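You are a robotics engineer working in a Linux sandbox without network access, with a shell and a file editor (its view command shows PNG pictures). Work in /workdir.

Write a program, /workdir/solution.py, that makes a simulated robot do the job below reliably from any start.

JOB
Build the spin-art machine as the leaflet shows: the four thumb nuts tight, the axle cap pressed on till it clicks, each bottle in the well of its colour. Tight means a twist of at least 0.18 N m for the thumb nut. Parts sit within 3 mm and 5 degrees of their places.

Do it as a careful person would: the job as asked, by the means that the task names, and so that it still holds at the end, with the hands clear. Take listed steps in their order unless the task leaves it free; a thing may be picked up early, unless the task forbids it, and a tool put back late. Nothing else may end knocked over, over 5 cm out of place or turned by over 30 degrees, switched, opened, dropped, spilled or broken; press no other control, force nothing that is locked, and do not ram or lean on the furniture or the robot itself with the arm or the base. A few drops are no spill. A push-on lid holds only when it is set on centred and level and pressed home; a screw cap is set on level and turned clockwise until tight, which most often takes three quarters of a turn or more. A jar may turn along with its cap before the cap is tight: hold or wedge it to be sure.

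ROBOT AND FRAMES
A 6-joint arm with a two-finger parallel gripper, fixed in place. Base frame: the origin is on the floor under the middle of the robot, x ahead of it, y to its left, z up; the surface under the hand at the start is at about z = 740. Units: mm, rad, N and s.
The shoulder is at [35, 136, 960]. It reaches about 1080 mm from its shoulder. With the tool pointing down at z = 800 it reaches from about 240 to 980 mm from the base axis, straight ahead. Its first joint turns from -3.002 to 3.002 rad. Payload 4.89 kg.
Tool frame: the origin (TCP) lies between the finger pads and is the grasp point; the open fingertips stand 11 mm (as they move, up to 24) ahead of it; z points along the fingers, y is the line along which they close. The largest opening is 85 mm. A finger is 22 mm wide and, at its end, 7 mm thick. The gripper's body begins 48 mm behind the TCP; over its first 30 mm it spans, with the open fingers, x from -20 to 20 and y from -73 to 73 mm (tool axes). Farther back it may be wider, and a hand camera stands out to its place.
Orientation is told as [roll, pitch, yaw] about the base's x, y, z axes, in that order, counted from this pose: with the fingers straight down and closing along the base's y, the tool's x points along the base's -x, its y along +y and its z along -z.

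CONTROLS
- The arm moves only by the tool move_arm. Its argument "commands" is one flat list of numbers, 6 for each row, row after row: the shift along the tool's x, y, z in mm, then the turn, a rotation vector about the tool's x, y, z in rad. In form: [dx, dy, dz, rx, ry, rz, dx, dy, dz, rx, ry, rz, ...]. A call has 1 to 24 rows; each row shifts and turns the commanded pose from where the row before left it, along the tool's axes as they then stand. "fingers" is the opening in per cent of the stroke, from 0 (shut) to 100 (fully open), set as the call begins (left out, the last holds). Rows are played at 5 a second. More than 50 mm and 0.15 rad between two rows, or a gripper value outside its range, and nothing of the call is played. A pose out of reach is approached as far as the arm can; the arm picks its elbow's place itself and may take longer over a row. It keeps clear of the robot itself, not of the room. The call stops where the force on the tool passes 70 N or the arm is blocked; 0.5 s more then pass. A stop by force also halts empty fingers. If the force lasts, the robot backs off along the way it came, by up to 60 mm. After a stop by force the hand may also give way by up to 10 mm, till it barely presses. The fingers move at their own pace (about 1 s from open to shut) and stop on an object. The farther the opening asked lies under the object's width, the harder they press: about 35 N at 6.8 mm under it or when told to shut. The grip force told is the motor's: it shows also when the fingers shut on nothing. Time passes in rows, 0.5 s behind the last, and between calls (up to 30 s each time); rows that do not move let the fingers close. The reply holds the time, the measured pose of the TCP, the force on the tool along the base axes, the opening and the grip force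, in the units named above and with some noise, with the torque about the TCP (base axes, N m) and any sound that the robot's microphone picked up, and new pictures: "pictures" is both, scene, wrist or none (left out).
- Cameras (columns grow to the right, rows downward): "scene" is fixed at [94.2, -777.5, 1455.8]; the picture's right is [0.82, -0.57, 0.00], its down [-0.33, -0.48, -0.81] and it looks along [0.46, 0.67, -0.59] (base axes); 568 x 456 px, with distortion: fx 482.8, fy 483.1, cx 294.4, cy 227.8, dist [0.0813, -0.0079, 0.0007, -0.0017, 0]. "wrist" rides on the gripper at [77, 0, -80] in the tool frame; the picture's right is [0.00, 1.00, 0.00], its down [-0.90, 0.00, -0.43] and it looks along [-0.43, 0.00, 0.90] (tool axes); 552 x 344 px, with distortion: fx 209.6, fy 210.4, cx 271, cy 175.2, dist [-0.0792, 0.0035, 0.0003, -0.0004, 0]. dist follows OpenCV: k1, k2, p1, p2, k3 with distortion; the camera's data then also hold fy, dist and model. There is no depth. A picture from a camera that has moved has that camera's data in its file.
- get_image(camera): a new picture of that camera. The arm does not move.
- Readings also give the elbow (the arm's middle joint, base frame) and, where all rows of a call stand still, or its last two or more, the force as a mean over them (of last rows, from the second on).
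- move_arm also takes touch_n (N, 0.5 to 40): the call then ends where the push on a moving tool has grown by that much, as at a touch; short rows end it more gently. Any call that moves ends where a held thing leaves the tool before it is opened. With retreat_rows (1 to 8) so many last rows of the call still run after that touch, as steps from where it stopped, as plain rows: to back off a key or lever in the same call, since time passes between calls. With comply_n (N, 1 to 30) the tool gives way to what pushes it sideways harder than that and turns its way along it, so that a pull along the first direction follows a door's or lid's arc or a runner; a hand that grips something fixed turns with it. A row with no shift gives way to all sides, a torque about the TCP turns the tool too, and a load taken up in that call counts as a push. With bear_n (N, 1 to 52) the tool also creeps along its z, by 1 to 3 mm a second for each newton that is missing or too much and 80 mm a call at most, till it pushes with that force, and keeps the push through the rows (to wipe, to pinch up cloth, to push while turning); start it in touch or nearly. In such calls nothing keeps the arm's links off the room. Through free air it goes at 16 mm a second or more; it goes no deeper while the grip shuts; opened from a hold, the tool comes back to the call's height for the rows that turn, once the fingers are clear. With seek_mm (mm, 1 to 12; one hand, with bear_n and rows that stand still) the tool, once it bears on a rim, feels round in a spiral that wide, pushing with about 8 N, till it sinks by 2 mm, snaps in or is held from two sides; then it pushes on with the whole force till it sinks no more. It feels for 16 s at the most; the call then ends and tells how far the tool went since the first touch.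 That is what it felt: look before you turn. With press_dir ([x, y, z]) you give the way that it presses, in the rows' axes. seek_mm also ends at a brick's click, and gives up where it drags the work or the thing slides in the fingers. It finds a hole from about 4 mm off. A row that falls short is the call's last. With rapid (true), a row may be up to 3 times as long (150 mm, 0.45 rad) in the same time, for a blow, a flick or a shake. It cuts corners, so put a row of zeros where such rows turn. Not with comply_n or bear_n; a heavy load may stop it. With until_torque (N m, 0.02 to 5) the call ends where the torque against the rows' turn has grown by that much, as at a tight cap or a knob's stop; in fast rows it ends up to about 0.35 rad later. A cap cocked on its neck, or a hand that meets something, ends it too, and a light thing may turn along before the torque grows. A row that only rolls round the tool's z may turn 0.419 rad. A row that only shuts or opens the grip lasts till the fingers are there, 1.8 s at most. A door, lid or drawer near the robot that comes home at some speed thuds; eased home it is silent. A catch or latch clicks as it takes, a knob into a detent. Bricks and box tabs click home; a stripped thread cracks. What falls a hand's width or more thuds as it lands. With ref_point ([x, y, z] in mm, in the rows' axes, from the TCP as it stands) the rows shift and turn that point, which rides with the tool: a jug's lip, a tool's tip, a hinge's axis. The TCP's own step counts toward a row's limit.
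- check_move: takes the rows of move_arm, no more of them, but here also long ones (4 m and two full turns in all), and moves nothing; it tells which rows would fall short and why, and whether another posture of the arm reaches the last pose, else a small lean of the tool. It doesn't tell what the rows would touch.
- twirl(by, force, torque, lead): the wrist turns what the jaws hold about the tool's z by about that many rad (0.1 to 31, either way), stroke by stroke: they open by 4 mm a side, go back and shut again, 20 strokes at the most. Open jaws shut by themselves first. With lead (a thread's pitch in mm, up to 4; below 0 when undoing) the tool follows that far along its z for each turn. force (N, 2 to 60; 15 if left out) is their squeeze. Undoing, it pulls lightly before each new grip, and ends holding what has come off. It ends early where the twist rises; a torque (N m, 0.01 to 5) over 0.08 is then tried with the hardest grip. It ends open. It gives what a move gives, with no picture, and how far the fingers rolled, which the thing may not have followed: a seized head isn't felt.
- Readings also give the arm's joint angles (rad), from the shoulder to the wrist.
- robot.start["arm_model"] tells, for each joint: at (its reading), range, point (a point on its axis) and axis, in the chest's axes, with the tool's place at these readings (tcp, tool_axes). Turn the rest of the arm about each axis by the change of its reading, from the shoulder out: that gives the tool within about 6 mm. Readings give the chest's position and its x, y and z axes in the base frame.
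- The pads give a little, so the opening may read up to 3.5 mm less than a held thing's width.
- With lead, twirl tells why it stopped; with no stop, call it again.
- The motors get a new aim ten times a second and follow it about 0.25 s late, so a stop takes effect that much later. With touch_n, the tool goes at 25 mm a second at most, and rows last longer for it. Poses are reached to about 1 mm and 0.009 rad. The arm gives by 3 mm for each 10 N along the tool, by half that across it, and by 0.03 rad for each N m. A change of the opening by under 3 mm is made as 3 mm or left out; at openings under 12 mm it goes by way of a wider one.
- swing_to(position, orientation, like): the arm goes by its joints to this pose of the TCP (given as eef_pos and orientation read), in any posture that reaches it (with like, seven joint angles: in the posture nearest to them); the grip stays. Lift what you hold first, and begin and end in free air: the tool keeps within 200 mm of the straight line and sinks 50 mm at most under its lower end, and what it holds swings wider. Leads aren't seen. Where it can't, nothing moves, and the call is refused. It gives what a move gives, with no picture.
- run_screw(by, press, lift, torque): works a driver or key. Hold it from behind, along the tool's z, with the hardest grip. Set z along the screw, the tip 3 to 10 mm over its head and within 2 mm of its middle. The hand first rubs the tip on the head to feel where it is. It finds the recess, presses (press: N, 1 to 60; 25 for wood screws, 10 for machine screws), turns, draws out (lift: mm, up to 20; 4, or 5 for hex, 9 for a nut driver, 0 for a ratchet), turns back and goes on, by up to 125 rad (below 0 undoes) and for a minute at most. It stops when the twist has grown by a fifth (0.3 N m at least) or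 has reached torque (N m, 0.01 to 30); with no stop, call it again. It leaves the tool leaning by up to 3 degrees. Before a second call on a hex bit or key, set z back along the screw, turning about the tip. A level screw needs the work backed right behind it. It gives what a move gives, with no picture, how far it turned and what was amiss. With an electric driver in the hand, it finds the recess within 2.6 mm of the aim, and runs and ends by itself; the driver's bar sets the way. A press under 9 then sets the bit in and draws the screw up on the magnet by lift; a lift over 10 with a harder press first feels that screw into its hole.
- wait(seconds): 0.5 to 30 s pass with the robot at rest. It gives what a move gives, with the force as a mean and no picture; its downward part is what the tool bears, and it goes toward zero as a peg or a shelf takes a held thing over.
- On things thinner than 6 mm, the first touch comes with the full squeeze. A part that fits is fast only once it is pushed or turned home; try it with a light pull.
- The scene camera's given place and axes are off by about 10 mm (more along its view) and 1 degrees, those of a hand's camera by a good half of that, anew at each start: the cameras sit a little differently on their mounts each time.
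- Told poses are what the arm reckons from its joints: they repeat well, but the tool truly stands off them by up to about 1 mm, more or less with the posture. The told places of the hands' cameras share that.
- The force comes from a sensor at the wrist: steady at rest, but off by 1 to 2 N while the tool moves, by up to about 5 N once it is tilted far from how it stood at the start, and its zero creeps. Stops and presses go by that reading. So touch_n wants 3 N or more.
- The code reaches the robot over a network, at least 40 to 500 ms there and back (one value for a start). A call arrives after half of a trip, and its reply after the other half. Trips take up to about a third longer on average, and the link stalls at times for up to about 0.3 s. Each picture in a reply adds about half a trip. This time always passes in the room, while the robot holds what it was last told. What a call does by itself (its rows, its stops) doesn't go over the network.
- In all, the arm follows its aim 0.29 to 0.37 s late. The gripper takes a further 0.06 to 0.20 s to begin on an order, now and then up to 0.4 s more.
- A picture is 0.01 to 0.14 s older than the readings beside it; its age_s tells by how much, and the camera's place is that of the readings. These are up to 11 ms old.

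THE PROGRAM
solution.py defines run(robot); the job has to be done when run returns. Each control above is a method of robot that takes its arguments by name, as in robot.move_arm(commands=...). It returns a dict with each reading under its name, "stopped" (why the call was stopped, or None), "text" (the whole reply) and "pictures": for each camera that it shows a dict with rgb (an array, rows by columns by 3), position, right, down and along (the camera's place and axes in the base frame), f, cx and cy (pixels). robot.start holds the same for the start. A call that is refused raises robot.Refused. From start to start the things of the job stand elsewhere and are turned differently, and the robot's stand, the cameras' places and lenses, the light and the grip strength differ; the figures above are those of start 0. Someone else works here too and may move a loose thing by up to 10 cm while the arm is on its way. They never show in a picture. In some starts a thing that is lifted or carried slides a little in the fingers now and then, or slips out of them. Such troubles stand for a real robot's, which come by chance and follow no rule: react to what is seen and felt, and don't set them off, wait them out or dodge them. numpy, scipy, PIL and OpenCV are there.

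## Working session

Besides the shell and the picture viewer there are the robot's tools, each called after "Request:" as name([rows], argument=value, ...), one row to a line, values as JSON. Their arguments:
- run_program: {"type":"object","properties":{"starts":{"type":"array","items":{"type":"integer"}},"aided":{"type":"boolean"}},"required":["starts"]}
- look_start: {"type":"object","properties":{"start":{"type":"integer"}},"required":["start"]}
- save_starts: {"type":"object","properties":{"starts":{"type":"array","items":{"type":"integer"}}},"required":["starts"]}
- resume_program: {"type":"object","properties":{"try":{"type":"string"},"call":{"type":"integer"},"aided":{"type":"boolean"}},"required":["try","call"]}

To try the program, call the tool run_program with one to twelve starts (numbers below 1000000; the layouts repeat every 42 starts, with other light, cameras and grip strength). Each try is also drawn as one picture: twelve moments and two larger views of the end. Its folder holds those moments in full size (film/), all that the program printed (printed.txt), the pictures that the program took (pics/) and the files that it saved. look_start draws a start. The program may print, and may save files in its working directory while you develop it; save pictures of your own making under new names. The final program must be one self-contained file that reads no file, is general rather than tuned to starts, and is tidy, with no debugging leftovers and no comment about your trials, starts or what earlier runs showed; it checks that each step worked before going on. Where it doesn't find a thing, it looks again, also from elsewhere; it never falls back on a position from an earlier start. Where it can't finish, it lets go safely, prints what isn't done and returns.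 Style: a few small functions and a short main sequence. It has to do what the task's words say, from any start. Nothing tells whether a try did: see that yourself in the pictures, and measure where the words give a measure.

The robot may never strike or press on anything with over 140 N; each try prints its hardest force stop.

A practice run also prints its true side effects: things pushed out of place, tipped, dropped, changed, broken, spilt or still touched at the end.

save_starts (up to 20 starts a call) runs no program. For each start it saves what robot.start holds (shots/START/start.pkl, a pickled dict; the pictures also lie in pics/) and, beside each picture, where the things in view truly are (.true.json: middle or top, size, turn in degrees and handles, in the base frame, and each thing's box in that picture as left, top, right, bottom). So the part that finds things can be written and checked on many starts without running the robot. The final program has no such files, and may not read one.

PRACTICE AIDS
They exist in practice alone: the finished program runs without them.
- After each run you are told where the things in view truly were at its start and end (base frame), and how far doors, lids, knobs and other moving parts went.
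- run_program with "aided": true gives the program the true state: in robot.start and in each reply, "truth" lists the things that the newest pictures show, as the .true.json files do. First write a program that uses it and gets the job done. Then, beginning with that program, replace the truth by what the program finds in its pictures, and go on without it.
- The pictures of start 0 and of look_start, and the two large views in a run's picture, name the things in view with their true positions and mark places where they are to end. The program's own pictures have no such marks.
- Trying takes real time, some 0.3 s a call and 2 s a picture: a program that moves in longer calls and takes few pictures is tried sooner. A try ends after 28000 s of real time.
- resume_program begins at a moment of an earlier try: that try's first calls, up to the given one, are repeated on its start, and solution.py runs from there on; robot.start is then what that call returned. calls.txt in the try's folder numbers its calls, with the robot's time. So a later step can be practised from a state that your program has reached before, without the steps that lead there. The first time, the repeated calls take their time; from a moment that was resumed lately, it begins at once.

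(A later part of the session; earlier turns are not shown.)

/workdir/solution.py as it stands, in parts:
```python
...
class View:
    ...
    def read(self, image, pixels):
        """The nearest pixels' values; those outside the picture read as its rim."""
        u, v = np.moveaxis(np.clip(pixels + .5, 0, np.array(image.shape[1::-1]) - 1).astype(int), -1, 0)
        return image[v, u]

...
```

```bash
cd /workdir; cmp solution.py final_v1.py && echo same; wc -l solution.py; python -c "import ast;ast.parse(open('solution.py').read())"; sed -n 1,140p solution.py
```

```text
same
1594 solution.py
"""Builds the spin-art machine of the leaflet. Lengths are in mm, angles in rad.

The wrist camera finds the board and the parts by their colours and outlines. Each step of the leaflet
takes a part, sets it on its seat by feel and checks it in a picture. A part that was moved or has slipped
out is searched for, stood up if need be, and taken again. The main sequence is run(), at the end.
"""
from collections import namedtuple
from functools import lru_cache, partial

import cv2
import numpy as np
from scipy.optimize import least_squares
from scipy.spatial.transform import Rotation

PI = np.pi
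TABLE = 740.0
CAMERA = np.array([77.0, 0.0, -80.0])
CELL = 2.0
CORNER = np.array([150.0, -800.0])
GRID = (550, 900)

# ---------------------------------------------------------------- the kit

# Ranges of redness, blueness, brightness and brightness less twice the redness. They are logarithms,
# counted from the table top nearby.
ANY = (-9, 9)
COLOURS = {
    'table': ((-.15, .15), (-.17, .15), (-.8, .7), ANY),
    'wood': ((.42, .95), (-.5, -.02), (-.8, .9), ANY),
    'green': ((-3, -.17), (-3, .02), (-2, 1), ANY),
    'red': ((.95, 4), (-.05, 1), (-3, .4), ANY),
    'yellow': ((.3, .85), (-4, -.45), (-.7, 1.5), ANY),
    'brass': ((.36, .8), (-1.5, -.36), (-1.1, .7), ANY),
    'orange': ((.58, 2), (-2, -.08), (-1.5, .5), ANY),
    'purple': ((.12, 1.1), (.4, 3), (-3, .2), ANY),
    'blue': ((-2, .12), (.45, 3), (-2, .5), ANY),
    'black': ((-.12, .55), (-.12, .42), (-4, -.1), (-9, -.62)),
    'pale': ((.15, .5), (-.04, .36), (-.3, 2), ANY),
    'glare': ((.14, .36), (-4, .1), (-.05, 2), ANY),
}
# These colours fade to 'glare' where strong light drives the camera to its limit.
FADING = ('yellow', 'brass')

# A part is a stack of upright tubes. teeth: 6 for a hexagon, more for a gear, -6 for a hexagonal bore, 1 for a dome.
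Tube = namedtuple('Tube', 'r bore low top teeth phase x y', defaults=(0, 0, 0, 0))
# A ring of points on a part that show a colour or, with shows=False, do not.
Mark = namedtuple('Mark', 'colour r z shows x y', defaults=(True, 0, 0))
# In the part's frame: the opening, the height of the fingertips, the turn of the hand, its place, and how far
# it leans off the part's axis, along the pads (pitch) and across them (roll).
Grip = namedtuple('Grip', 'width tip turn x y pitch roll', defaults=(0, 0, 0, 0))
# period: the turn after which it looks the same (0 if round); spare: grips that only serve to move it;
# sway: the most roll at which the pads still take it, tipping it as they shut.
Kind = namedtuple('Kind', 'tubes marks period grips spare sway', defaults=([], 0))

AROUND = np.arange(36) * PI / 18
AXLE, MIDDLE, SPINDLE = (61, 0), (-2.5, 0), (-60, 0)
STUDS = [(123, 63), (-123, -63), (123, -63), (-123, 63)]
PURPLE_WELL, ORANGE_WELL = (21, -59.5), (21, 59.5)
PLATE = (140, 80)
BOARD_TOP = 28
NUT_TRAVEL = 6
BOARD = ([Tube(11, 0, 0, 9.5, 0, 0, *AXLE), Tube(4, 0, 9.5, 71, 0, 0, *AXLE),
          Tube(4, 0, 0, 28.5, 0, 0, *MIDDLE), Tube(4, 0, 0, 24.5, 0, 0, *SPINDLE)]
         + [Tube(3, 0, 0, 48, 0, 0, *stud) for stud in STUDS])


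def across(width, tip, turns=AROUND, place=(0, 0)):
    return [Grip(width, tip, turn, *place) for turn in turns]


def bottle(colour):
    return Kind([Tube(13.5, 0, .8, 45), Tube(8.2, 0, 53.5, 64), Tube(2.5, 0, 65, 80)],
                [Mark(colour, 11, 44), Mark(colour, 7, 0), Mark('pale', 2, 60), Mark(colour, 24, 25, False)],
                0, across(27, 24), sway=.25)


KINDS = {
    'double gear': Kind(
        [Tube(41.7, 0, 0, 8, 26), Tube(20.8, 0, 8, 18, 12), Tube(8.6, 4.3, 18, 30)],
        [Mark('green', 30, 8), Mark('green', 12, 18), Mark('green', 52, 4, False)],
        PI, across(17.2, 20)),
    'spindle gear': Kind(
        [Tube(20.8, 0, 0, 8, 12, PI / 12), Tube(7.9, 0, 8, 48), Tube(5, 0, 48, 54.5, 6),
         Tube(4.3, 0, 54.5, 57.5, 6)],
        [Mark('red', 13, 8), Mark('red', 2, 44), Mark('red', 29, 4, False)],
        PI / 3, across(16, 26)),
    'crank gear': Kind(
        [Tube(47.7, 0, 0, 8, 30, PI / 30), Tube(10.9, 0, 8, 35), Tube(8, 4.2, 35, 51, 6)],
        [Mark('yellow', 37, 8), Mark('yellow', 22, 8), Mark('yellow', 57, 4, False)],
        PI / 3, across(21.8, 16)),
    'spacer': Kind(
        [Tube(8.8, 3.4, 0, 32)],
        [Mark('black', 4, 3), Mark('black', 4, 29), Mark('black', 20, 16, False)],
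        0, across(17.6, 12), sway=.6),
    'cover': Kind(
        [Tube(17, 14.2, 4, 20, 0, 0, *PURPLE_WELL), Tube(17, 14.2, 4, 20, 0, 0, *ORANGE_WELL),
         Tube(17, 11.8, 4, 13.3, 0, 0, *AXLE), Tube(14.8, 8.6, 4, 15, 0, 0, *SPINDLE)],
        [Mark('purple', 15.5, 14, True, *PURPLE_WELL), Mark('orange', 15.5, 14, True, *ORANGE_WELL),
         Mark('pale', 14.4, 12, True, *AXLE), Mark('pale', 11.7, 13, True, *SPINDLE)],
        2 * PI, across(34, 5.5, (PI / 2, -PI / 2), AXLE) + across(29.6, 5.5, (PI / 2, -PI / 2), SPINDLE)),
    'thumb nut': Kind(
        [Tube(13, 3.2, 5, 13), Tube(6.5, 3.2, 0, 5)],
        [Mark('brass', 9, 12), Mark('brass', 21, 8, False)],
        0, across(26, 4)),
    'splash guard': Kind(
        [Tube(68, 65.3, 39.9, 40), Tube(18.2, 16, 3, 10)],
        [Mark('blue', 36, 4), Mark('blue', 60, 34), Mark('blue', 84, 30, False)],
        0, across(36.5, 4.5)),
    'turntable': Kind(
        [Tube(46, 43, 1, 20), Tube(31.5, 29, 11.4, 11.5), Tube(29, 5.3, 8.4, 8.5, -6)],
        [Mark('pale', 18, 8), Mark('pale', 41, 18), Mark('pale', 57, 12, False)],
        PI / 3, [Grip(3.5, 10, turn, -side * np.sin(turn), side * np.cos(turn))
                 for turn in AROUND for side in (44.5, -44.5)]),
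    'canvas': Kind(
        [Tube(28, 0, 0, 16)],
        [Mark('pale', 22, 16), Mark('pale', 3, 16), Mark('pale', 38, 10, False)],
        0, across(56, 5.5), sway=.1),
    'crank': Kind(
        [Tube(15, 8.1, 0, 14.5, -6), Tube(8, 0, 15, 39, 0, 0, 35.7)],
        [Mark('red', 12, 13), Mark('wood', 3, 35, True, 35.7), Mark('red', 24, 8, False)],
        2 * PI, across(30, 4, (0, PI)), across(16, 20, place=(35.7, 0))),
    'axle cap': Kind(
        [Tube(8.8, 4, 0, 13), Tube(8.8, 0, 13, 16.3, 1)],
        [Mark('black', 5, 7), Mark('black', 17, 8, False)],
        0, across(17.6, 4)),
    'purple bottle': bottle('purple'),
    'orange bottle': bottle('orange'),
}

REVERSIBLE = ('spacer', 'canvas')

# The leaflet's steps: a part, its place on the board, and over the board's top the height of its foot when it
# rests there and when it first meets what it goes on. twists: degrees to try where teeth or flats do not meet;
# key: the part on whose hexagon it sits; push: the force, in N, with which it is set down.
Step = namedtuple('Step', 'name place seat entry twists key push', defaults=((), None, 8))
STEPS = [Step(*step) for step in (
    ('double gear', MIDDLE, 0, 29),
    ('spindle gear', SPINDLE, 0, 25, (10, -10)),
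    ('crank gear', AXLE, 9.5, 71, (4, -4)),
    *(('spacer', stud, 0, 48) for stud in STUDS),
```

Request:
run_program(starts=[200,203,207,211,214,218,222,225,229,233,237,240])

```text
start 200: the program ran to its end; ended at 1090 s after 488 calls; force stops 0; side effects: none; picture: runs/033_start200/film.png
truly, at the start (base frame, mm): spindle gear middle [813.0, -231.0, 769.0], turned 132.0 degrees; double gear middle [489.0, -197.0, 755.0], turned 61.0 degrees; crank gear middle [453.0, -10.0, 765.0], turned 6.0 degrees; spacer middle [524.0, 154.0, 756.0], turned -35.0 degrees; spacer middle [855.0, 222.0, 756.0], turned 118.0 degrees; spacer middle [548.0, 305.0, 756.0], turned -2.0 degrees; gear cover middle [721.0, 415.0, 750.0], turned 1.0 degrees; splash guard middle [793.0, -94.0, 760.0], turned -96.0 degrees; turntable middle [977.0, -310.0, 750.0], turned -167.0 degrees; round canvas middle [491.0, 518.0, 748.0], turned -152.0 degrees; crank middle [843.0, 33.0, 760.0], turned 10.0 degrees; dropper bottle middle [729.0, 609.0, 780.0], turned 4.0 degrees; dropper bottle middle [823.0, 571.0, 780.0], turned -154.0 degrees; thumb nut middle [564.0, 89.0, 746.0], turned 112.0 degrees; thumb nut middle [599.0, -110.0, 746.0], turned 88.0 degrees; thumb nut middle [575.0, 248.0, 746.0], turned -29.0 degrees
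truly, at the end (base frame, mm): double gear middle [708.0, 142.0, 783.0], turned 89.0 degrees; crank gear middle [707.0, 79.0, 803.0], turned -30.0 degrees; spacer middle [644.0, 18.0, 784.0], turned -118.0 degrees; spacer middle [770.0, 17.0, 784.0], turned 30.0 degrees; spacer middle [647.0, 264.0, 784.0], turned 63.0 degrees; gear cover middle [708.0, 140.0, 810.0], turned -91.0 degrees; splash guard middle [708.0, 200.0, 824.0], turned -124.0 degrees; turntable middle [709.0, 201.0, 828.0], turned 151.0 degrees; round canvas middle [708.0, 201.0, 834.0], turned 176.0 degrees; crank middle [707.0, 64.0, 835.0], turned -90.0 degrees; dropper bottle middle [647.0, 120.0, 844.0], turned 39.0 degrees; dropper bottle middle [767.0, 119.0, 844.0], turned 148.0 degrees; thumb nut middle [644.0, 18.0, 810.0], turned 113.0 degrees; thumb nut middle [770.0, 17.0, 810.0], turned 85.0 degrees; thumb nut middle [647.0, 264.0, 810.0], turned -37.0 degrees; thumb nut middle [772.0, 263.0, 810.0], turned -119.0 degrees
The machine is built.

start 203: the program ran to its end; ended at 1214 s after 499 calls; force stops 0; side effects: none; picture: runs/033_start203/film.png
truly, at the start (base frame, mm): spindle gear middle [760.0, -227.0, 769.0], turned 89.0 degrees; double gear middle [605.0, -304.0, 755.0], turned 51.0 degrees; crank gear middle [643.0, -79.0, 765.0], turned -66.0 degrees; spacer middle [622.0, 158.0, 756.0], turned -13.0 degrees; spacer middle [797.0, 346.0, 756.0], turned 64.0 degrees; spacer middle [841.0, 314.0, 756.0], turned 158.0 degrees; spacer middle [546.0, 108.0, 756.0], turned 22.0 degrees; gear cover middle [941.0, 471.0, 750.0], turned 177.0 degrees; splash guard middle [868.0, -102.0, 760.0], turned -89.0 degrees; turntable middle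 [963.0, -258.0, 750.0], turned 103.0 degrees; round canvas middle [637.0, 599.0, 748.0], turned 12.0 degrees; crank middle [895.0, 133.0, 760.0], turned 12.0 degrees; dropper bottle middle [750.0, 564.0, 780.0], turned -150.0 degrees; dropper bottle middle [714.0, 428.0, 780.0], turned -99.0 degrees; thumb nut middle [885.0, 312.0, 746.0], turned -70.0 degrees; thumb nut middle [683.0, 321.0, 746.0], turned 46.0 degrees
truly, at the end (base frame, mm): double gear middle [757.0, 144.0, 783.0], turned 91.0 degrees; crank gear middle [758.0, 81.0, 803.0], turned -149.0 degrees; spacer middle [822.0, 20.0, 784.0], turned 87.0 degrees; spacer middle [692.0, 264.0, 784.0], turned 144.0 degrees; spacer middle [695.0, 18.0, 784.0], turned -58.0 degrees; gear cover middle [756.0, 143.0, 810.0], turned -89.0 degrees; splash guard middle [756.0, 202.0, 824.0], turned -147.0 degrees; turntable middle [756.0, 202.0, 828.0], turned -151.0 degrees; round canvas middle [756.0, 202.0, 834.0], turned 50.0 degrees; crank middle [758.0, 65.0, 835.0], turned -89.0 degrees; dropper bottle middle [697.0, 122.0, 844.0], turned -147.0 degrees; dropper bottle middle [816.0, 123.0, 844.0], turned 169.0 degrees; thumb nut middle [818.0, 266.0, 810.0], turned -46.0 degrees; thumb nut middle [692.0, 264.0, 810.0], turned 99.0 degrees; thumb nut middle [821.0, 20.0, 810.0], turned -88.0 degrees; thumb nut middle [695.0, 18.0, 810.0], turned 150.0 degrees
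double gear: stopped in row 6: the held thing left the tool; the commanded pose is now the measured one
The machine is built.

start 207: the program ran to its end; ended at 1289 s after 533 calls; force stops 0; side effects: none; picture: runs/033_start207/film.png
truly, at the start (base frame, mm): spindle gear middle [517.0, -322.0, 769.0], turned -141.0 degrees; double gear middle [414.0, -403.0, 755.0], turned 38.0 degrees; crank gear middle [549.0, -167.0, 765.0], turned -94.0 degrees; spacer middle [747.0, 287.0, 756.0], turned 28.0 degrees; spacer middle [520.0, 233.0, 756.0], turned 29.0 degrees; spacer middle [611.0, 243.0, 756.0], turned 129.0 degrees; spacer middle [720.0, 205.0, 756.0], turned -39.0 degrees; gear cover middle [406.0, 355.0, 750.0], turned 3.0 degrees; splash guard middle [804.0, -307.0, 760.0], turned -81.0 degrees; turntable middle [606.0, -425.0, 750.0], turned -87.0 degrees; round canvas middle [696.0, 537.0, 748.0], turned 63.0 degrees; crank middle [739.0, 67.0, 760.0], turned -99.0 degrees; dropper bottle middle [543.0, 484.0, 780.0], turned -143.0 degrees; dropper bottle middle [554.0, 579.0, 780.0], turned 99.0 degrees; thumb nut middle [454.0, 41.0, 746.0], turned -61.0 degrees; thumb nut middle [488.0, 174.0, 746.0], turned 138.0 degrees
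truly, at the end (base frame, mm): double gear middle [605.0, 41.0, 783.0], turned 89.0 degrees; crank gear middle [605.0, -23.0, 803.0], turned -92.0 degrees; spacer middle [543.0, 162.0, 784.0], turned 37.0 degrees; spacer middle [541.0, -84.0, 784.0], turned -131.0 degrees; spacer middle [666.0, -85.0, 784.0], turned -161.0 degrees; gear cover middle [604.0, 38.0, 810.0], turned -90.0 degrees; splash guard middle [606.0, 97.0, 824.0], turned -106.0 degrees; turntable middle [605.0, 98.0, 828.0], turned -151.0 degrees; round canvas middle [606.0, 98.0, 834.0], turned -180.0 degrees; crank middle [604.0, -39.0, 835.0], turned -91.0 degrees; dropper bottle middle [545.0, 17.0, 844.0], turned -141.0 degrees; dropper bottle middle [664.0, 16.0, 844.0], turned -36.0 degrees; thumb nut middle [667.0, -85.0, 810.0], turned -59.0 degrees; thumb nut middle [543.0, 162.0, 810.0], turned 137.0 degrees; thumb nut middle [669.0, 161.0, 810.0], turned 146.0 degrees; thumb nut middle [541.0, -84.0, 810.0], turned -89.0 degrees
thumb nut: stopped in row 9: the held thing left the tool; the commanded pose is now the measured one
orange bottle: stopped in row 13: the held thing left the tool; the commanded pose is now the measured one
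The machine is built.

start 211: the program ran to its end; ended at 1293 s after 556 calls; force stops 0; side effects: none; picture: runs/033_start211/film.png
truly, at the start (base frame, mm): spindle gear middle [451.0, -164.0, 769.0], turned 165.0 degrees; double gear middle [541.0, -99.0, 755.0], turned 102.0 degrees; crank gear middle [337.0, 152.0, 765.0], turned -127.0 degrees; spacer middle [865.0, 472.0, 756.0], turned -22.0 degrees; spacer middle [837.0, 395.0, 756.0], turned 91.0 degrees; spacer middle [718.0, 222.0, 756.0], turned -9.0 degrees; spacer middle [714.0, 124.0, 756.0], turned -9.0 degrees; gear cover middle [628.0, 420.0, 750.0], turned 0.0 degrees; splash guard middle [720.0, -91.0, 760.0], turned -91.0 degrees; turntable middle [699.0, -299.0, 750.0], turned -114.0 degrees; round canvas middle [461.0, 671.0, 748.0], turned 141.0 degrees; crank middle [743.0, 33.0, 760.0], turned -87.0 degrees; dropper bottle middle [624.0, 649.0, 780.0], turned -141.0 degrees; dropper bottle middle [530.0, 566.0, 780.0], turned 128.0 degrees; thumb nut middle [763.0, 184.0, 746.0], turned 71.0 degrees; thumb nut middle [320.0, 413.0, 746.0], turned -111.0 degrees
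truly, at the end (base frame, mm): double gear middle [602.0, 141.0, 783.0], turned 89.0 degrees; crank gear middle [601.0, 78.0, 803.0], turned -30.0 degrees; spacer middle [537.0, 15.0, 784.0], turned -170.0 degrees; spacer middle [539.0, 261.0, 784.0], turned 30.0 degrees; spacer middle [664.0, 14.0, 784.0], turned -94.0 degrees; gear cover middle [601.0, 138.0, 810.0], turned -90.0 degrees; splash guard middle [600.0, 199.0, 824.0], turned -135.0 degrees; turntable middle [602.0, 198.0, 828.0], turned -31.0 degrees; round canvas middle [602.0, 199.0, 834.0], turned 149.0 degrees; crank middle [601.0, 62.0, 835.0], turned -90.0 degrees; dropper bottle middle [540.0, 118.0, 844.0], turned -140.0 degrees; dropper bottle middle [660.0, 117.0, 844.0], turned 33.0 degrees; thumb nut middle [539.0, 262.0, 810.0], turned 88.0 degrees; thumb nut middle [665.0, 261.0, 810.0], turned -117.0 degrees; thumb nut middle [663.0, 15.0, 810.0], turned -60.0 degrees; thumb nut middle [537.0, 16.0, 810.0], turned 32.0 degrees
splash guard: stopped in row 7: the held thing left the tool; the commanded pose is now the measured one
crank: stopped in row 5: the held thing left the tool; the commanded pose is now the measured one
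The machine is built.

start 214: the program ran to its end; ended at 1120 s after 500 calls; force stops 0; side effects: none; picture: runs/033_start214/film.png
truly, at the start (base frame, mm): spindle gear middle [669.0, -183.0, 769.0], turned -119.0 degrees; double gear middle [669.0, -321.0, 755.0], turned 171.0 degrees; crank gear middle [552.0, -169.0, 765.0], turned -132.0 degrees; spacer middle [597.0, 232.0, 756.0], turned -47.0 degrees; spacer middle [778.0, 256.0, 756.0], turned 71.0 degrees; spacer middle [842.0, 256.0, 756.0], turned -157.0 degrees; spacer middle [955.0, -210.0, 756.0], turned 66.0 degrees; gear cover middle [726.0, 385.0, 750.0], turned 7.0 degrees; splash guard middle [814.0, -162.0, 760.0], turned -96.0 degrees; turntable middle [859.0, -329.0, 750.0], turned 105.0 degrees; round canvas middle [666.0, 548.0, 748.0], turned 175.0 degrees; crank middle [846.0, 33.0, 760.0], turned 87.0 degrees; dropper bottle middle [504.0, 330.0, 780.0], turned 168.0 degrees; dropper bottle middle [576.0, 554.0, 780.0], turned 122.0 degrees; thumb nut middle [434.0, 215.0, 746.0], turned 72.0 degrees; thumb nut middle [508.0, 145.0, 746.0], turned 19.0 degrees
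truly, at the end (base frame, mm): double gear middle [707.0, 93.0, 783.0], turned 91.0 degrees; crank gear middle [707.0, 30.0, 803.0], turned 150.0 degrees; spacer middle [644.0, 213.0, 784.0], turned -42.0 degrees; spacer middle [771.0, -32.0, 784.0], turned 81.0 degrees; spacer middle [644.0, -33.0, 784.0], turned -88.0 degrees; spacer middle [769.0, 214.0, 784.0], turned 90.0 degrees; gear cover middle [707.0, 90.0, 810.0], turned -90.0 degrees; splash guard middle [706.0, 151.0, 824.0], turned -146.0 degrees; turntable middle [707.0, 150.0, 828.0], turned -153.0 degrees; round canvas middle [707.0, 151.0, 834.0], turned 145.0 degrees; crank middle [707.0, 14.0, 835.0], turned -90.0 degrees; dropper bottle middle [648.0, 69.0, 844.0], turned -161.0 degrees; dropper bottle middle [767.0, 71.0, 844.0], turned 30.0 degrees; thumb nut middle [769.0, 213.0, 810.0], turned 8.0 degrees; thumb nut middle [643.0, 213.0, 810.0], turned 16.0 degrees; thumb nut middle [770.0, -33.0, 810.0], turned 95.0 degrees
spacer: stopped in row 6: the held thing left the tool; the commanded pose is now the measured one
The machine is built.

start 218: the program ran to its end; ended at 1115 s after 514 calls; force stops 0; side effects: none; picture: runs/033_start218/film.png
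truly, at the start (base frame, mm): spindle gear middle [706.0, -418.0, 769.0], turned 83.0 degrees; double gear middle [655.0, -318.0, 755.0], turned -95.0 degrees; crank gear middle [909.0, -373.0, 765.0], turned 47.0 degrees; spacer middle [623.0, -28.0, 756.0], turned -7.0 degrees; spacer middle [988.0, 421.0, 756.0], turned -86.0 degrees; spacer middle [930.0, 293.0, 756.0], turned 2.0 degrees; spacer middle [574.0, -57.0, 756.0], turned 143.0 degrees; gear cover middle [724.0, 410.0, 750.0], turned 84.0 degrees; splash guard middle [873.0, -195.0, 760.0], turned -90.0 degrees; turntable middle [453.0, -208.0, 750.0], turned -120.0 degrees; round canvas middle [895.0, 548.0, 748.0], turned -59.0 degrees; crank middle [906.0, -54.0, 760.0], turned -94.0 degrees; dropper bottle middle [566.0, 266.0, 780.0], turned 51.0 degrees; dropper bottle middle [868.0, 342.0, 780.0], turned 16.0 degrees; thumb nut middle [771.0, -215.0, 746.0], turned 113.0 degrees; thumb nut middle [530.0, 125.0, 746.0], turned 19.0 degrees
truly, at the end (base frame, mm): double gear middle [750.0, 42.0, 783.0], turned -92.0 degrees; crank gear middle [747.0, -22.0, 803.0], turned 148.0 degrees; spacer middle [808.0, -86.0, 784.0], turned -1.0 degrees; spacer middle [683.0, -82.0, 784.0], turned 33.0 degrees; spacer middle [691.0, 165.0, 784.0], turned 66.0 degrees; gear cover middle [749.0, 38.0, 810.0], turned -92.0 degrees; splash guard middle [751.0, 99.0, 824.0], turned -36.0 degrees; turntable middle [752.0, 99.0, 828.0], turned -32.0 degrees; round canvas middle [752.0, 99.0, 834.0], turned 58.0 degrees; crank middle [747.0, -37.0, 835.0], turned -92.0 degrees; dropper bottle middle [689.0, 20.0, 844.0], turned 79.0 degrees; dropper bottle middle [807.0, 16.0, 844.0], turned -17.0 degrees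; thumb nut middle [808.0, -86.0, 810.0], turned 46.0 degrees; thumb nut middle [817.0, 160.0, 810.0], turned 73.0 degrees; thumb nut middle [682.0, -82.0, 810.0], turned 171.0 degrees; thumb nut middle [691.0, 164.0, 810.0], turned -127.0 degrees
The machine is built.

start 222: the program ran to its end; ended at 1298 s after 520 calls; force stops 0; side effects: none; picture: runs/033_start222/film.png
truly, at the start (base frame, mm): spindle gear middle [433.0, -77.0, 769.0], turned -99.0 degrees; double gear middle [637.0, -350.0, 755.0], turned 20.0 degrees; crank gear middle [545.0, -71.0, 765.0], turned 171.0 degrees; spacer middle [878.0, 124.0, 756.0], turned -52.0 degrees; spacer middle [840.0, 255.0, 756.0], turned -116.0 degrees; spacer middle [887.0, 222.0, 756.0], turned 80.0 degrees; spacer middle [898.0, 348.0, 756.0], turned 108.0 degrees; gear cover middle [622.0, 363.0, 750.0], turned 175.0 degrees; splash guard middle [860.0, -191.0, 760.0], turned -87.0 degrees; turntable middle [815.0, -336.0, 750.0], turned -15.0 degrees; round canvas middle [668.0, 520.0, 748.0], turned 49.0 degrees; crank middle [694.0, -178.0, 760.0], turned -152.0 degrees; dropper bottle middle [815.0, 500.0, 780.0], turned -102.0 degrees; dropper bottle middle [555.0, 158.0, 780.0], turned 167.0 degrees; thumb nut middle [643.0, 122.0, 746.0], turned -69.0 degrees; thumb nut middle [611.0, 69.0, 746.0], turned -153.0 degrees
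truly, at the end (base frame, mm): double gear middle [754.0, 40.0, 783.0], turned 90.0 degrees; crank gear middle [753.0, -23.0, 803.0], turned 150.0 degrees; spacer middle [816.0, -86.0, 784.0], turned -135.0 degrees; spacer middle [691.0, 161.0, 784.0], turned -167.0 degrees; spacer middle [689.0, -85.0, 784.0], turned 29.0 degrees; gear cover middle [752.0, 37.0, 810.0], turned -90.0 degrees; splash guard middle [754.0, 97.0, 824.0], turned 156.0 degrees; turntable middle [754.0, 97.0, 828.0], turned 86.0 degrees; round canvas middle [754.0, 97.0, 834.0], turned -105.0 degrees; crank middle [753.0, -39.0, 835.0], turned -90.0 degrees; dropper bottle middle [693.0, 17.0, 844.0], turned -98.0 degrees; dropper bottle middle [813.0, 17.0, 844.0], turned 130.0 degrees; thumb nut middle [691.0, 161.0, 810.0], turned -141.0 degrees; thumb nut middle [689.0, -85.0, 810.0], turned 138.0 degrees; thumb nut middle [815.0, -86.0, 810.0], turned 106.0 degrees; thumb nut middle [817.0, 160.0, 810.0], turned 40.0 degrees
spindle gear: the spindle gear is not between the fingers
crank gear: stopped in row 6: the held thing left the tool; the commanded pose is now the measured one
The machine is built.

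start 225: the program ran to its end; ended at 1348 s after 533 calls; force stops 0; side effects: none; picture: runs/033_start225/film.png
truly, at the start (base frame, mm): spindle gear middle [618.0, -292.0, 769.0], turned 15.0 degrees; double gear middle [785.0, -357.0, 755.0], turned -112.0 degrees; crank gear middle [622.0, -121.0, 765.0], turned -107.0 degrees; spacer middle [652.0, 80.0, 756.0], turned 10.0 degrees; spacer middle [789.0, 506.0, 756.0], turned 153.0 degrees; spacer middle [953.0, 79.0, 756.0], turned 29.0 degrees; spacer middle [952.0, 251.0, 756.0], turned 82.0 degrees; gear cover middle [828.0, 370.0, 750.0], turned 0.0 degrees; splash guard middle [873.0, -194.0, 760.0], turned -86.0 degrees; turntable middle [1029.0, -343.0, 750.0], turned 55.0 degrees; round canvas middle [655.0, 514.0, 748.0], turned -124.0 degrees; crank middle [945.0, -68.0, 760.0], turned -102.0 degrees; dropper bottle middle [1036.0, 353.0, 780.0], turned -10.0 degrees; dropper bottle middle [551.0, 277.0, 780.0], turned 109.0 degrees; thumb nut middle [648.0, 331.0, 746.0], turned 3.0 degrees; thumb nut middle [672.0, -28.0, 746.0], turned -136.0 degrees
truly, at the end (base frame, mm): double gear middle [808.0, 94.0, 783.0], turned 90.0 degrees; crank gear middle [807.0, 31.0, 803.0], turned -31.0 degrees; spacer middle [745.0, 215.0, 784.0], turned 113.0 degrees; spacer middle [744.0, -31.0, 784.0], turned 130.0 degrees; spacer middle [870.0, -31.0, 784.0], turned 127.0 degrees; gear cover middle [808.0, 92.0, 810.0], turned -90.0 degrees; splash guard middle [808.0, 152.0, 824.0], turned 162.0 degrees; turntable middle [808.0, 153.0, 828.0], turned 148.0 degrees; round canvas middle [807.0, 152.0, 834.0], turned -155.0 degrees; crank middle [807.0, 16.0, 835.0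], turned -91.0 degrees; dropper bottle middle [749.0, 73.0, 844.0], turned -11.0 degrees; dropper bottle middle [867.0, 72.0, 844.0], turned -162.0 degrees; thumb nut middle [745.0, 215.0, 810.0], turned -27.0 degrees; thumb nut middle [870.0, -32.0, 810.0], turned -133.0 degrees; thumb nut middle [871.0, 214.0, 810.0], turned -35.0 degrees; thumb nut middle [744.0, -31.0, 810.0], turned 156.0 degrees
double gear: the double gear is not between the fingers
The machine is built.

start 229: the program ran to its end; ended at 1440 s after 593 calls; force stops 0; side effects: none; picture: runs/033_start229/film.png
truly, at the start (base frame, mm): spindle gear middle [497.0, -47.0, 769.0], turned 71.0 degrees; double gear middle [549.0, -274.0, 755.0], turned 14.0 degrees; crank gear middle [608.0, -147.0, 765.0], turned 71.0 degrees; spacer middle [605.0, 601.0, 756.0], turned -158.0 degrees; spacer middle [551.0, 133.0, 756.0], turned 89.0 degrees; spacer middle [551.0, 179.0, 756.0], turned 52.0 degrees; spacer middle [771.0, 310.0, 756.0], turned -81.0 degrees; gear cover middle [735.0, 433.0, 750.0], turned -2.0 degrees; splash guard middle [763.0, -110.0, 760.0], turned -90.0 degrees; turntable middle [787.0, -287.0, 750.0], turned -85.0 degrees; round canvas middle [780.0, 627.0, 748.0], turned -4.0 degrees; crank middle [834.0, 163.0, 760.0], turned -84.0 degrees; dropper bottle middle [499.0, 502.0, 780.0], turned 95.0 degrees; dropper bottle middle [850.0, 693.0, 780.0], turned -88.0 degrees; thumb nut middle [483.0, 167.0, 746.0], turned -43.0 degrees; thumb nut middle [491.0, 41.0, 746.0], turned -174.0 degrees
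truly, at the end (base frame, mm): double gear middle [708.0, 143.0, 783.0], turned 89.0 degrees; crank gear middle [707.0, 80.0, 803.0], turned 89.0 degrees; spacer middle [770.0, 17.0, 784.0], turned -139.0 degrees; spacer middle [646.0, 264.0, 784.0], turned 119.0 degrees; spacer middle [644.0, 18.0, 784.0], turned 164.0 degrees; gear cover middle [708.0, 141.0, 810.0], turned -90.0 degrees; splash guard middle [709.0, 202.0, 824.0], turned 0.0 degrees; turntable middle [708.0, 201.0, 828.0], turned -151.0 degrees; round canvas middle [707.0, 201.0, 834.0], turned 110.0 degrees; crank middle [707.0, 64.0, 835.0], turned -91.0 degrees; dropper bottle middle [648.0, 121.0, 844.0], turned 126.0 degrees; dropper bottle middle [767.0, 121.0, 844.0], turned -177.0 degrees; thumb nut middle [646.0, 264.0, 810.0], turned 5.0 degrees; thumb nut middle [643.0, 18.0, 810.0], turned 179.0 degrees; thumb nut middle [772.0, 263.0, 810.0], turned -67.0 degrees; thumb nut middle [769.0, 17.0, 810.0], turned 102.0 degrees
spacer: stopped in row 20: the held thing left the tool; the commanded pose is now the measured one
thumb nut: stopped in row 7: the held thing left the tool; the commanded pose is now the measured one
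thumb nut: stopped in row 9: the held thing left the tool; the commanded pose is now the measured one
turntable: the turntable is not between the fingers
The machine is built.

start 233: the program ran to its end; ended at 1201 s after 466 calls; force stops 0; side effects: none; picture: runs/033_start233/film.png
truly, at the start (base frame, mm): spindle gear middle [432.0, -16.0, 769.0], turned -38.0 degrees; double gear middle [745.0, -413.0, 755.0], turned 81.0 degrees; crank gear middle [616.0, -187.0, 765.0], turned -91.0 degrees; spacer middle [590.0, 230.0, 756.0], turned -119.0 degrees; spacer middle [901.0, 450.0, 756.0], turned -31.0 degrees; spacer middle [554.0, 104.0, 756.0], turned -120.0 degrees; spacer middle [823.0, 49.0, 756.0], turned 110.0 degrees; gear cover middle [724.0, 346.0, 750.0], turned -3.0 degrees; splash guard middle [785.0, -186.0, 760.0], turned 88.0 degrees; turntable middle [482.0, -299.0, 750.0], turned -153.0 degrees; round canvas middle [737.0, 533.0, 748.0], turned 111.0 degrees; crank middle [875.0, -324.0, 760.0], turned 113.0 degrees; dropper bottle middle [539.0, 216.0, 780.0], turned -168.0 degrees; dropper bottle middle [701.0, 464.0, 780.0], turned -95.0 degrees; thumb nut middle [583.0, 36.0, 746.0], turned 156.0 degrees; thumb nut middle [722.0, 226.0, 746.0], turned -114.0 degrees
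truly, at the end (base frame, mm): double gear middle [707.0, 43.0, 783.0], turned 90.0 degrees; crank gear middle [707.0, -20.0, 803.0], turned -150.0 degrees; spacer middle [644.0, 163.0, 784.0], turned -21.0 degrees; spacer middle [644.0, -83.0, 784.0], turned 130.0 degrees; spacer middle [770.0, -83.0, 784.0], turned 39.0 degrees; gear cover middle [707.0, 40.0, 810.0], turned -90.0 degrees; splash guard middle [708.0, 101.0, 824.0], turned 27.0 degrees; turntable middle [708.0, 101.0, 828.0], turned 33.0 degrees; round canvas middle [708.0, 101.0, 834.0], turned 140.0 degrees; crank middle [707.0, -36.0, 835.0], turned -90.0 degrees; dropper bottle middle [648.0, 21.0, 844.0], turned -138.0 degrees; dropper bottle middle [767.0, 20.0, 844.0], turned -156.0 degrees; thumb nut middle [770.0, -83.0, 810.0], turned 119.0 degrees; thumb nut middle [644.0, 164.0, 810.0], turned -35.0 degrees; thumb nut middle [770.0, 163.0, 810.0], turned -125.0 degrees; thumb nut middle [644.0, -82.0, 810.0], turned 6.0 degrees
The machine is built.

start 237: the program ran to its end; ended at 1419 s after 544 calls; force stops 0; side effects: none; picture: runs/033_start237/film.png
truly, at the start (base frame, mm): spindle gear middle [474.0, 32.0, 769.0], turned 157.0 degrees; double gear middle [747.0, -249.0, 755.0], turned -158.0 degrees; crank gear middle [505.0, -185.0, 765.0], turned -177.0 degrees; spacer middle [850.0, 553.0, 756.0], turned 144.0 degrees; spacer middle [849.0, 204.0, 756.0], turned 39.0 degrees; spacer middle [730.0, 310.0, 756.0], turned -34.0 degrees; spacer middle [676.0, -52.0, 756.0], turned 53.0 degrees; gear cover middle [728.0, 420.0, 750.0], turned 0.0 degrees; splash guard middle [823.0, -95.0, 760.0], turned -90.0 degrees; turntable middle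 [967.0, -233.0, 750.0], turned 173.0 degrees; round canvas middle [972.0, 427.0, 748.0], turned -119.0 degrees; crank middle [840.0, 34.0, 760.0], turned 132.0 degrees; dropper bottle middle [625.0, 622.0, 780.0], turned 121.0 degrees; dropper bottle middle [785.0, 628.0, 780.0], turned -133.0 degrees; thumb nut middle [532.0, 320.0, 746.0], turned -79.0 degrees; thumb nut middle [479.0, 134.0, 746.0], turned -115.0 degrees
truly, at the end (base frame, mm): double gear middle [703.0, 141.0, 783.0], turned -91.0 degrees; crank gear middle [702.0, 78.0, 803.0], turned -151.0 degrees; spacer middle [638.0, 17.0, 784.0], turned -46.0 degrees; spacer middle [643.0, 263.0, 784.0], turned -54.0 degrees; spacer middle [764.0, 14.0, 784.0], turned -2.0 degrees; gear cover middle [703.0, 138.0, 810.0], turned -91.0 degrees; splash guard middle [704.0, 199.0, 824.0], turned -145.0 degrees; turntable middle [705.0, 198.0, 828.0], turned 145.0 degrees; round canvas middle [704.0, 199.0, 834.0], turned 139.0 degrees; crank middle [702.0, 62.0, 835.0], turned -91.0 degrees; dropper bottle middle [644.0, 119.0, 844.0], turned 121.0 degrees; dropper bottle middle [763.0, 118.0, 844.0], turned -76.0 degrees; thumb nut middle [643.0, 263.0, 810.0], turned -116.0 degrees; thumb nut middle [638.0, 17.0, 810.0], turned -143.0 degrees; thumb nut middle [764.0, 14.0, 810.0], turned 73.0 degrees; thumb nut middle [769.0, 260.0, 810.0], turned -66.0 degrees
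crank gear: the crank gear does not look right
thumb nut: the thumb nut is not between the fingers
canvas: stopped in row 12: the held thing left the tool; the commanded pose is now the measured one
The machine is built.

start 240: the program ran to its end; ended at 1057 s after 489 calls; force stops 0; side effects: none; picture: runs/033_start240/film.png
truly, at the start (base frame, mm): spindle gear middle [455.0, -286.0, 769.0], turned -149.0 degrees; double gear middle [578.0, -300.0, 755.0], turned 172.0 degrees; crank gear middle [573.0, -149.0, 765.0], turned -76.0 degrees; spacer middle [785.0, 143.0, 756.0], turned 143.0 degrees; spacer middle [473.0, 137.0, 756.0], turned -65.0 degrees; spacer middle [528.0, 110.0, 756.0], turned 0.0 degrees; spacer middle [807.0, 205.0, 756.0], turned -154.0 degrees; gear cover middle [678.0, 370.0, 750.0], turned 0.0 degrees; splash guard middle [773.0, -145.0, 760.0], turned -90.0 degrees; turntable middle [790.0, -310.0, 750.0], turned 121.0 degrees; round canvas middle [813.0, 556.0, 748.0], turned -10.0 degrees; crank middle [802.0, 34.0, 760.0], turned 102.0 degrees; dropper bottle middle [621.0, 636.0, 780.0], turned -33.0 degrees; dropper bottle middle [465.0, 570.0, 780.0], turned 84.0 degrees; thumb nut middle [480.0, 520.0, 746.0], turned -27.0 degrees; thumb nut middle [406.0, 262.0, 746.0], turned -65.0 degrees
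truly, at the end (base frame, mm): double gear middle [658.0, 93.0, 783.0], turned -90.0 degrees; crank gear middle [657.0, 30.0, 803.0], turned 29.0 degrees; spacer middle [720.0, -34.0, 784.0], turned -141.0 degrees; spacer middle [594.0, -32.0, 784.0], turned -137.0 degrees; spacer middle [596.0, 214.0, 784.0], turned -78.0 degrees; gear cover middle [658.0, 90.0, 810.0], turned -91.0 degrees; splash guard middle [659.0, 151.0, 824.0], turned 33.0 degrees; turntable middle [659.0, 150.0, 828.0], turned 145.0 degrees; round canvas middle [660.0, 151.0, 834.0], turned -75.0 degrees; crank middle [657.0, 14.0, 835.0], turned -91.0 degrees; dropper bottle middle [599.0, 71.0, 844.0], turned 0.0 degrees; dropper bottle middle [718.0, 70.0, 844.0], turned -6.0 degrees; thumb nut middle [722.0, 213.0, 810.0], turned -94.0 degrees; thumb nut middle [594.0, -32.0, 810.0], turned -110.0 degrees; thumb nut middle [596.0, 214.0, 810.0], turned -173.0 degrees; thumb nut middle [720.0, -33.0, 810.0], turned 26.0 degrees
The machine is built.
```

```bash
cd /workdir; cmp solution.py final_v1.py && echo same; ls runs/033_start200 runs/033_start200/film; head -c 1500 runs/033_start200/calls.txt; echo; grep -n -i "twirl\|torque" runs/033_start200/calls.txt | head -20; grep -n -i "snap\|click\|thud" runs/033_start200/calls.txt | head
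```

```text
same
runs/033_start200:
calls.txt
film
film.png
pics
printed.txt
solution.py

runs/033_start200/film:
00_0s.png
01_34s.png
02_83s.png
03_123s.png
04_174s.png
05_245s.png
06_390s.png
07_544s.png
08_712s.png
09_839s.png
10_982s.png
11_1090s.png
1 1.3 s move_arm
2 2.2 s move_arm
3 3.2 s move_arm
4 4.5 s move_arm
5 5.5 s move_arm
6 8.7 s move_arm
7 10.5 s move_arm
8 12.7 s move_arm
9 13.6 s move_arm
10 16.2 s move_arm
11 17.2 s move_arm
12 19.8 s move_arm
13 20.7 s move_arm
14 22.9 s move_arm
15 23.9 s move_arm
16 27.5 s move_arm
17 29.3 s move_arm
18 30.7 s move_arm
19 31.6 s move_arm
20 34.5 s move_arm
21 35.4 s move_arm
22 38.0 s move_arm
23 38.9 s move_arm
24 44.5 s move_arm
25 46.3 s move_arm
26 47.2 s move_arm
27 50.3 s move_arm
28 51.6 s move_arm
29 55.8 s move_arm
30 57.1 s move_arm
31 70.9 s move_arm
32 71.8 s move_arm
33 73.7 s move_arm
34 75.4 s move_arm
35 76.3 s move_arm
36 78.5 s move_arm
37 83.4 s move_arm
38 84.3 s move_arm
39 85.4 s move_arm
40 86.3 s move_arm
41 87.2 s move_arm
42 90.9 s move_arm
43 92.8 s move_arm
44 94.3 s move_arm
45 95.2 s move_arm
46 97.5 s move_arm
47 98.4 s move_arm
48 102.1 s move_arm
49 103.0 s move_arm
50 104.6 s move_arm
51 107.3 s move_arm
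52 108.2 s move_arm
53 110.3 s move_arm
54 115.5 s move_arm
55 116.5 s move_arm
56 117.5 s move_arm
57 118.5 s move_arm
58 119.3 s move_arm
59 122.7 s move_arm
60 124.4 s move_arm
61 125.9 s move_arm
62 126.8 s move_arm
63 129.7 s move_arm
64 130.6 s move_arm
65 133.8 s move_arm
66 134.7 s move_arm
67 136.6 s move_arm
68 139.4 s move_arm
69 140.4 s move_arm
70 142.5 s move_arm
71 146.5 s move_arm
72 147.4 s move_arm
73 148.5 s move_arm
74 149.4 s move_arm
75 150.3 s move_arm
76 155.9 s move_arm
77 157.6 s move_arm
78 158.9 s move_arm
79
```

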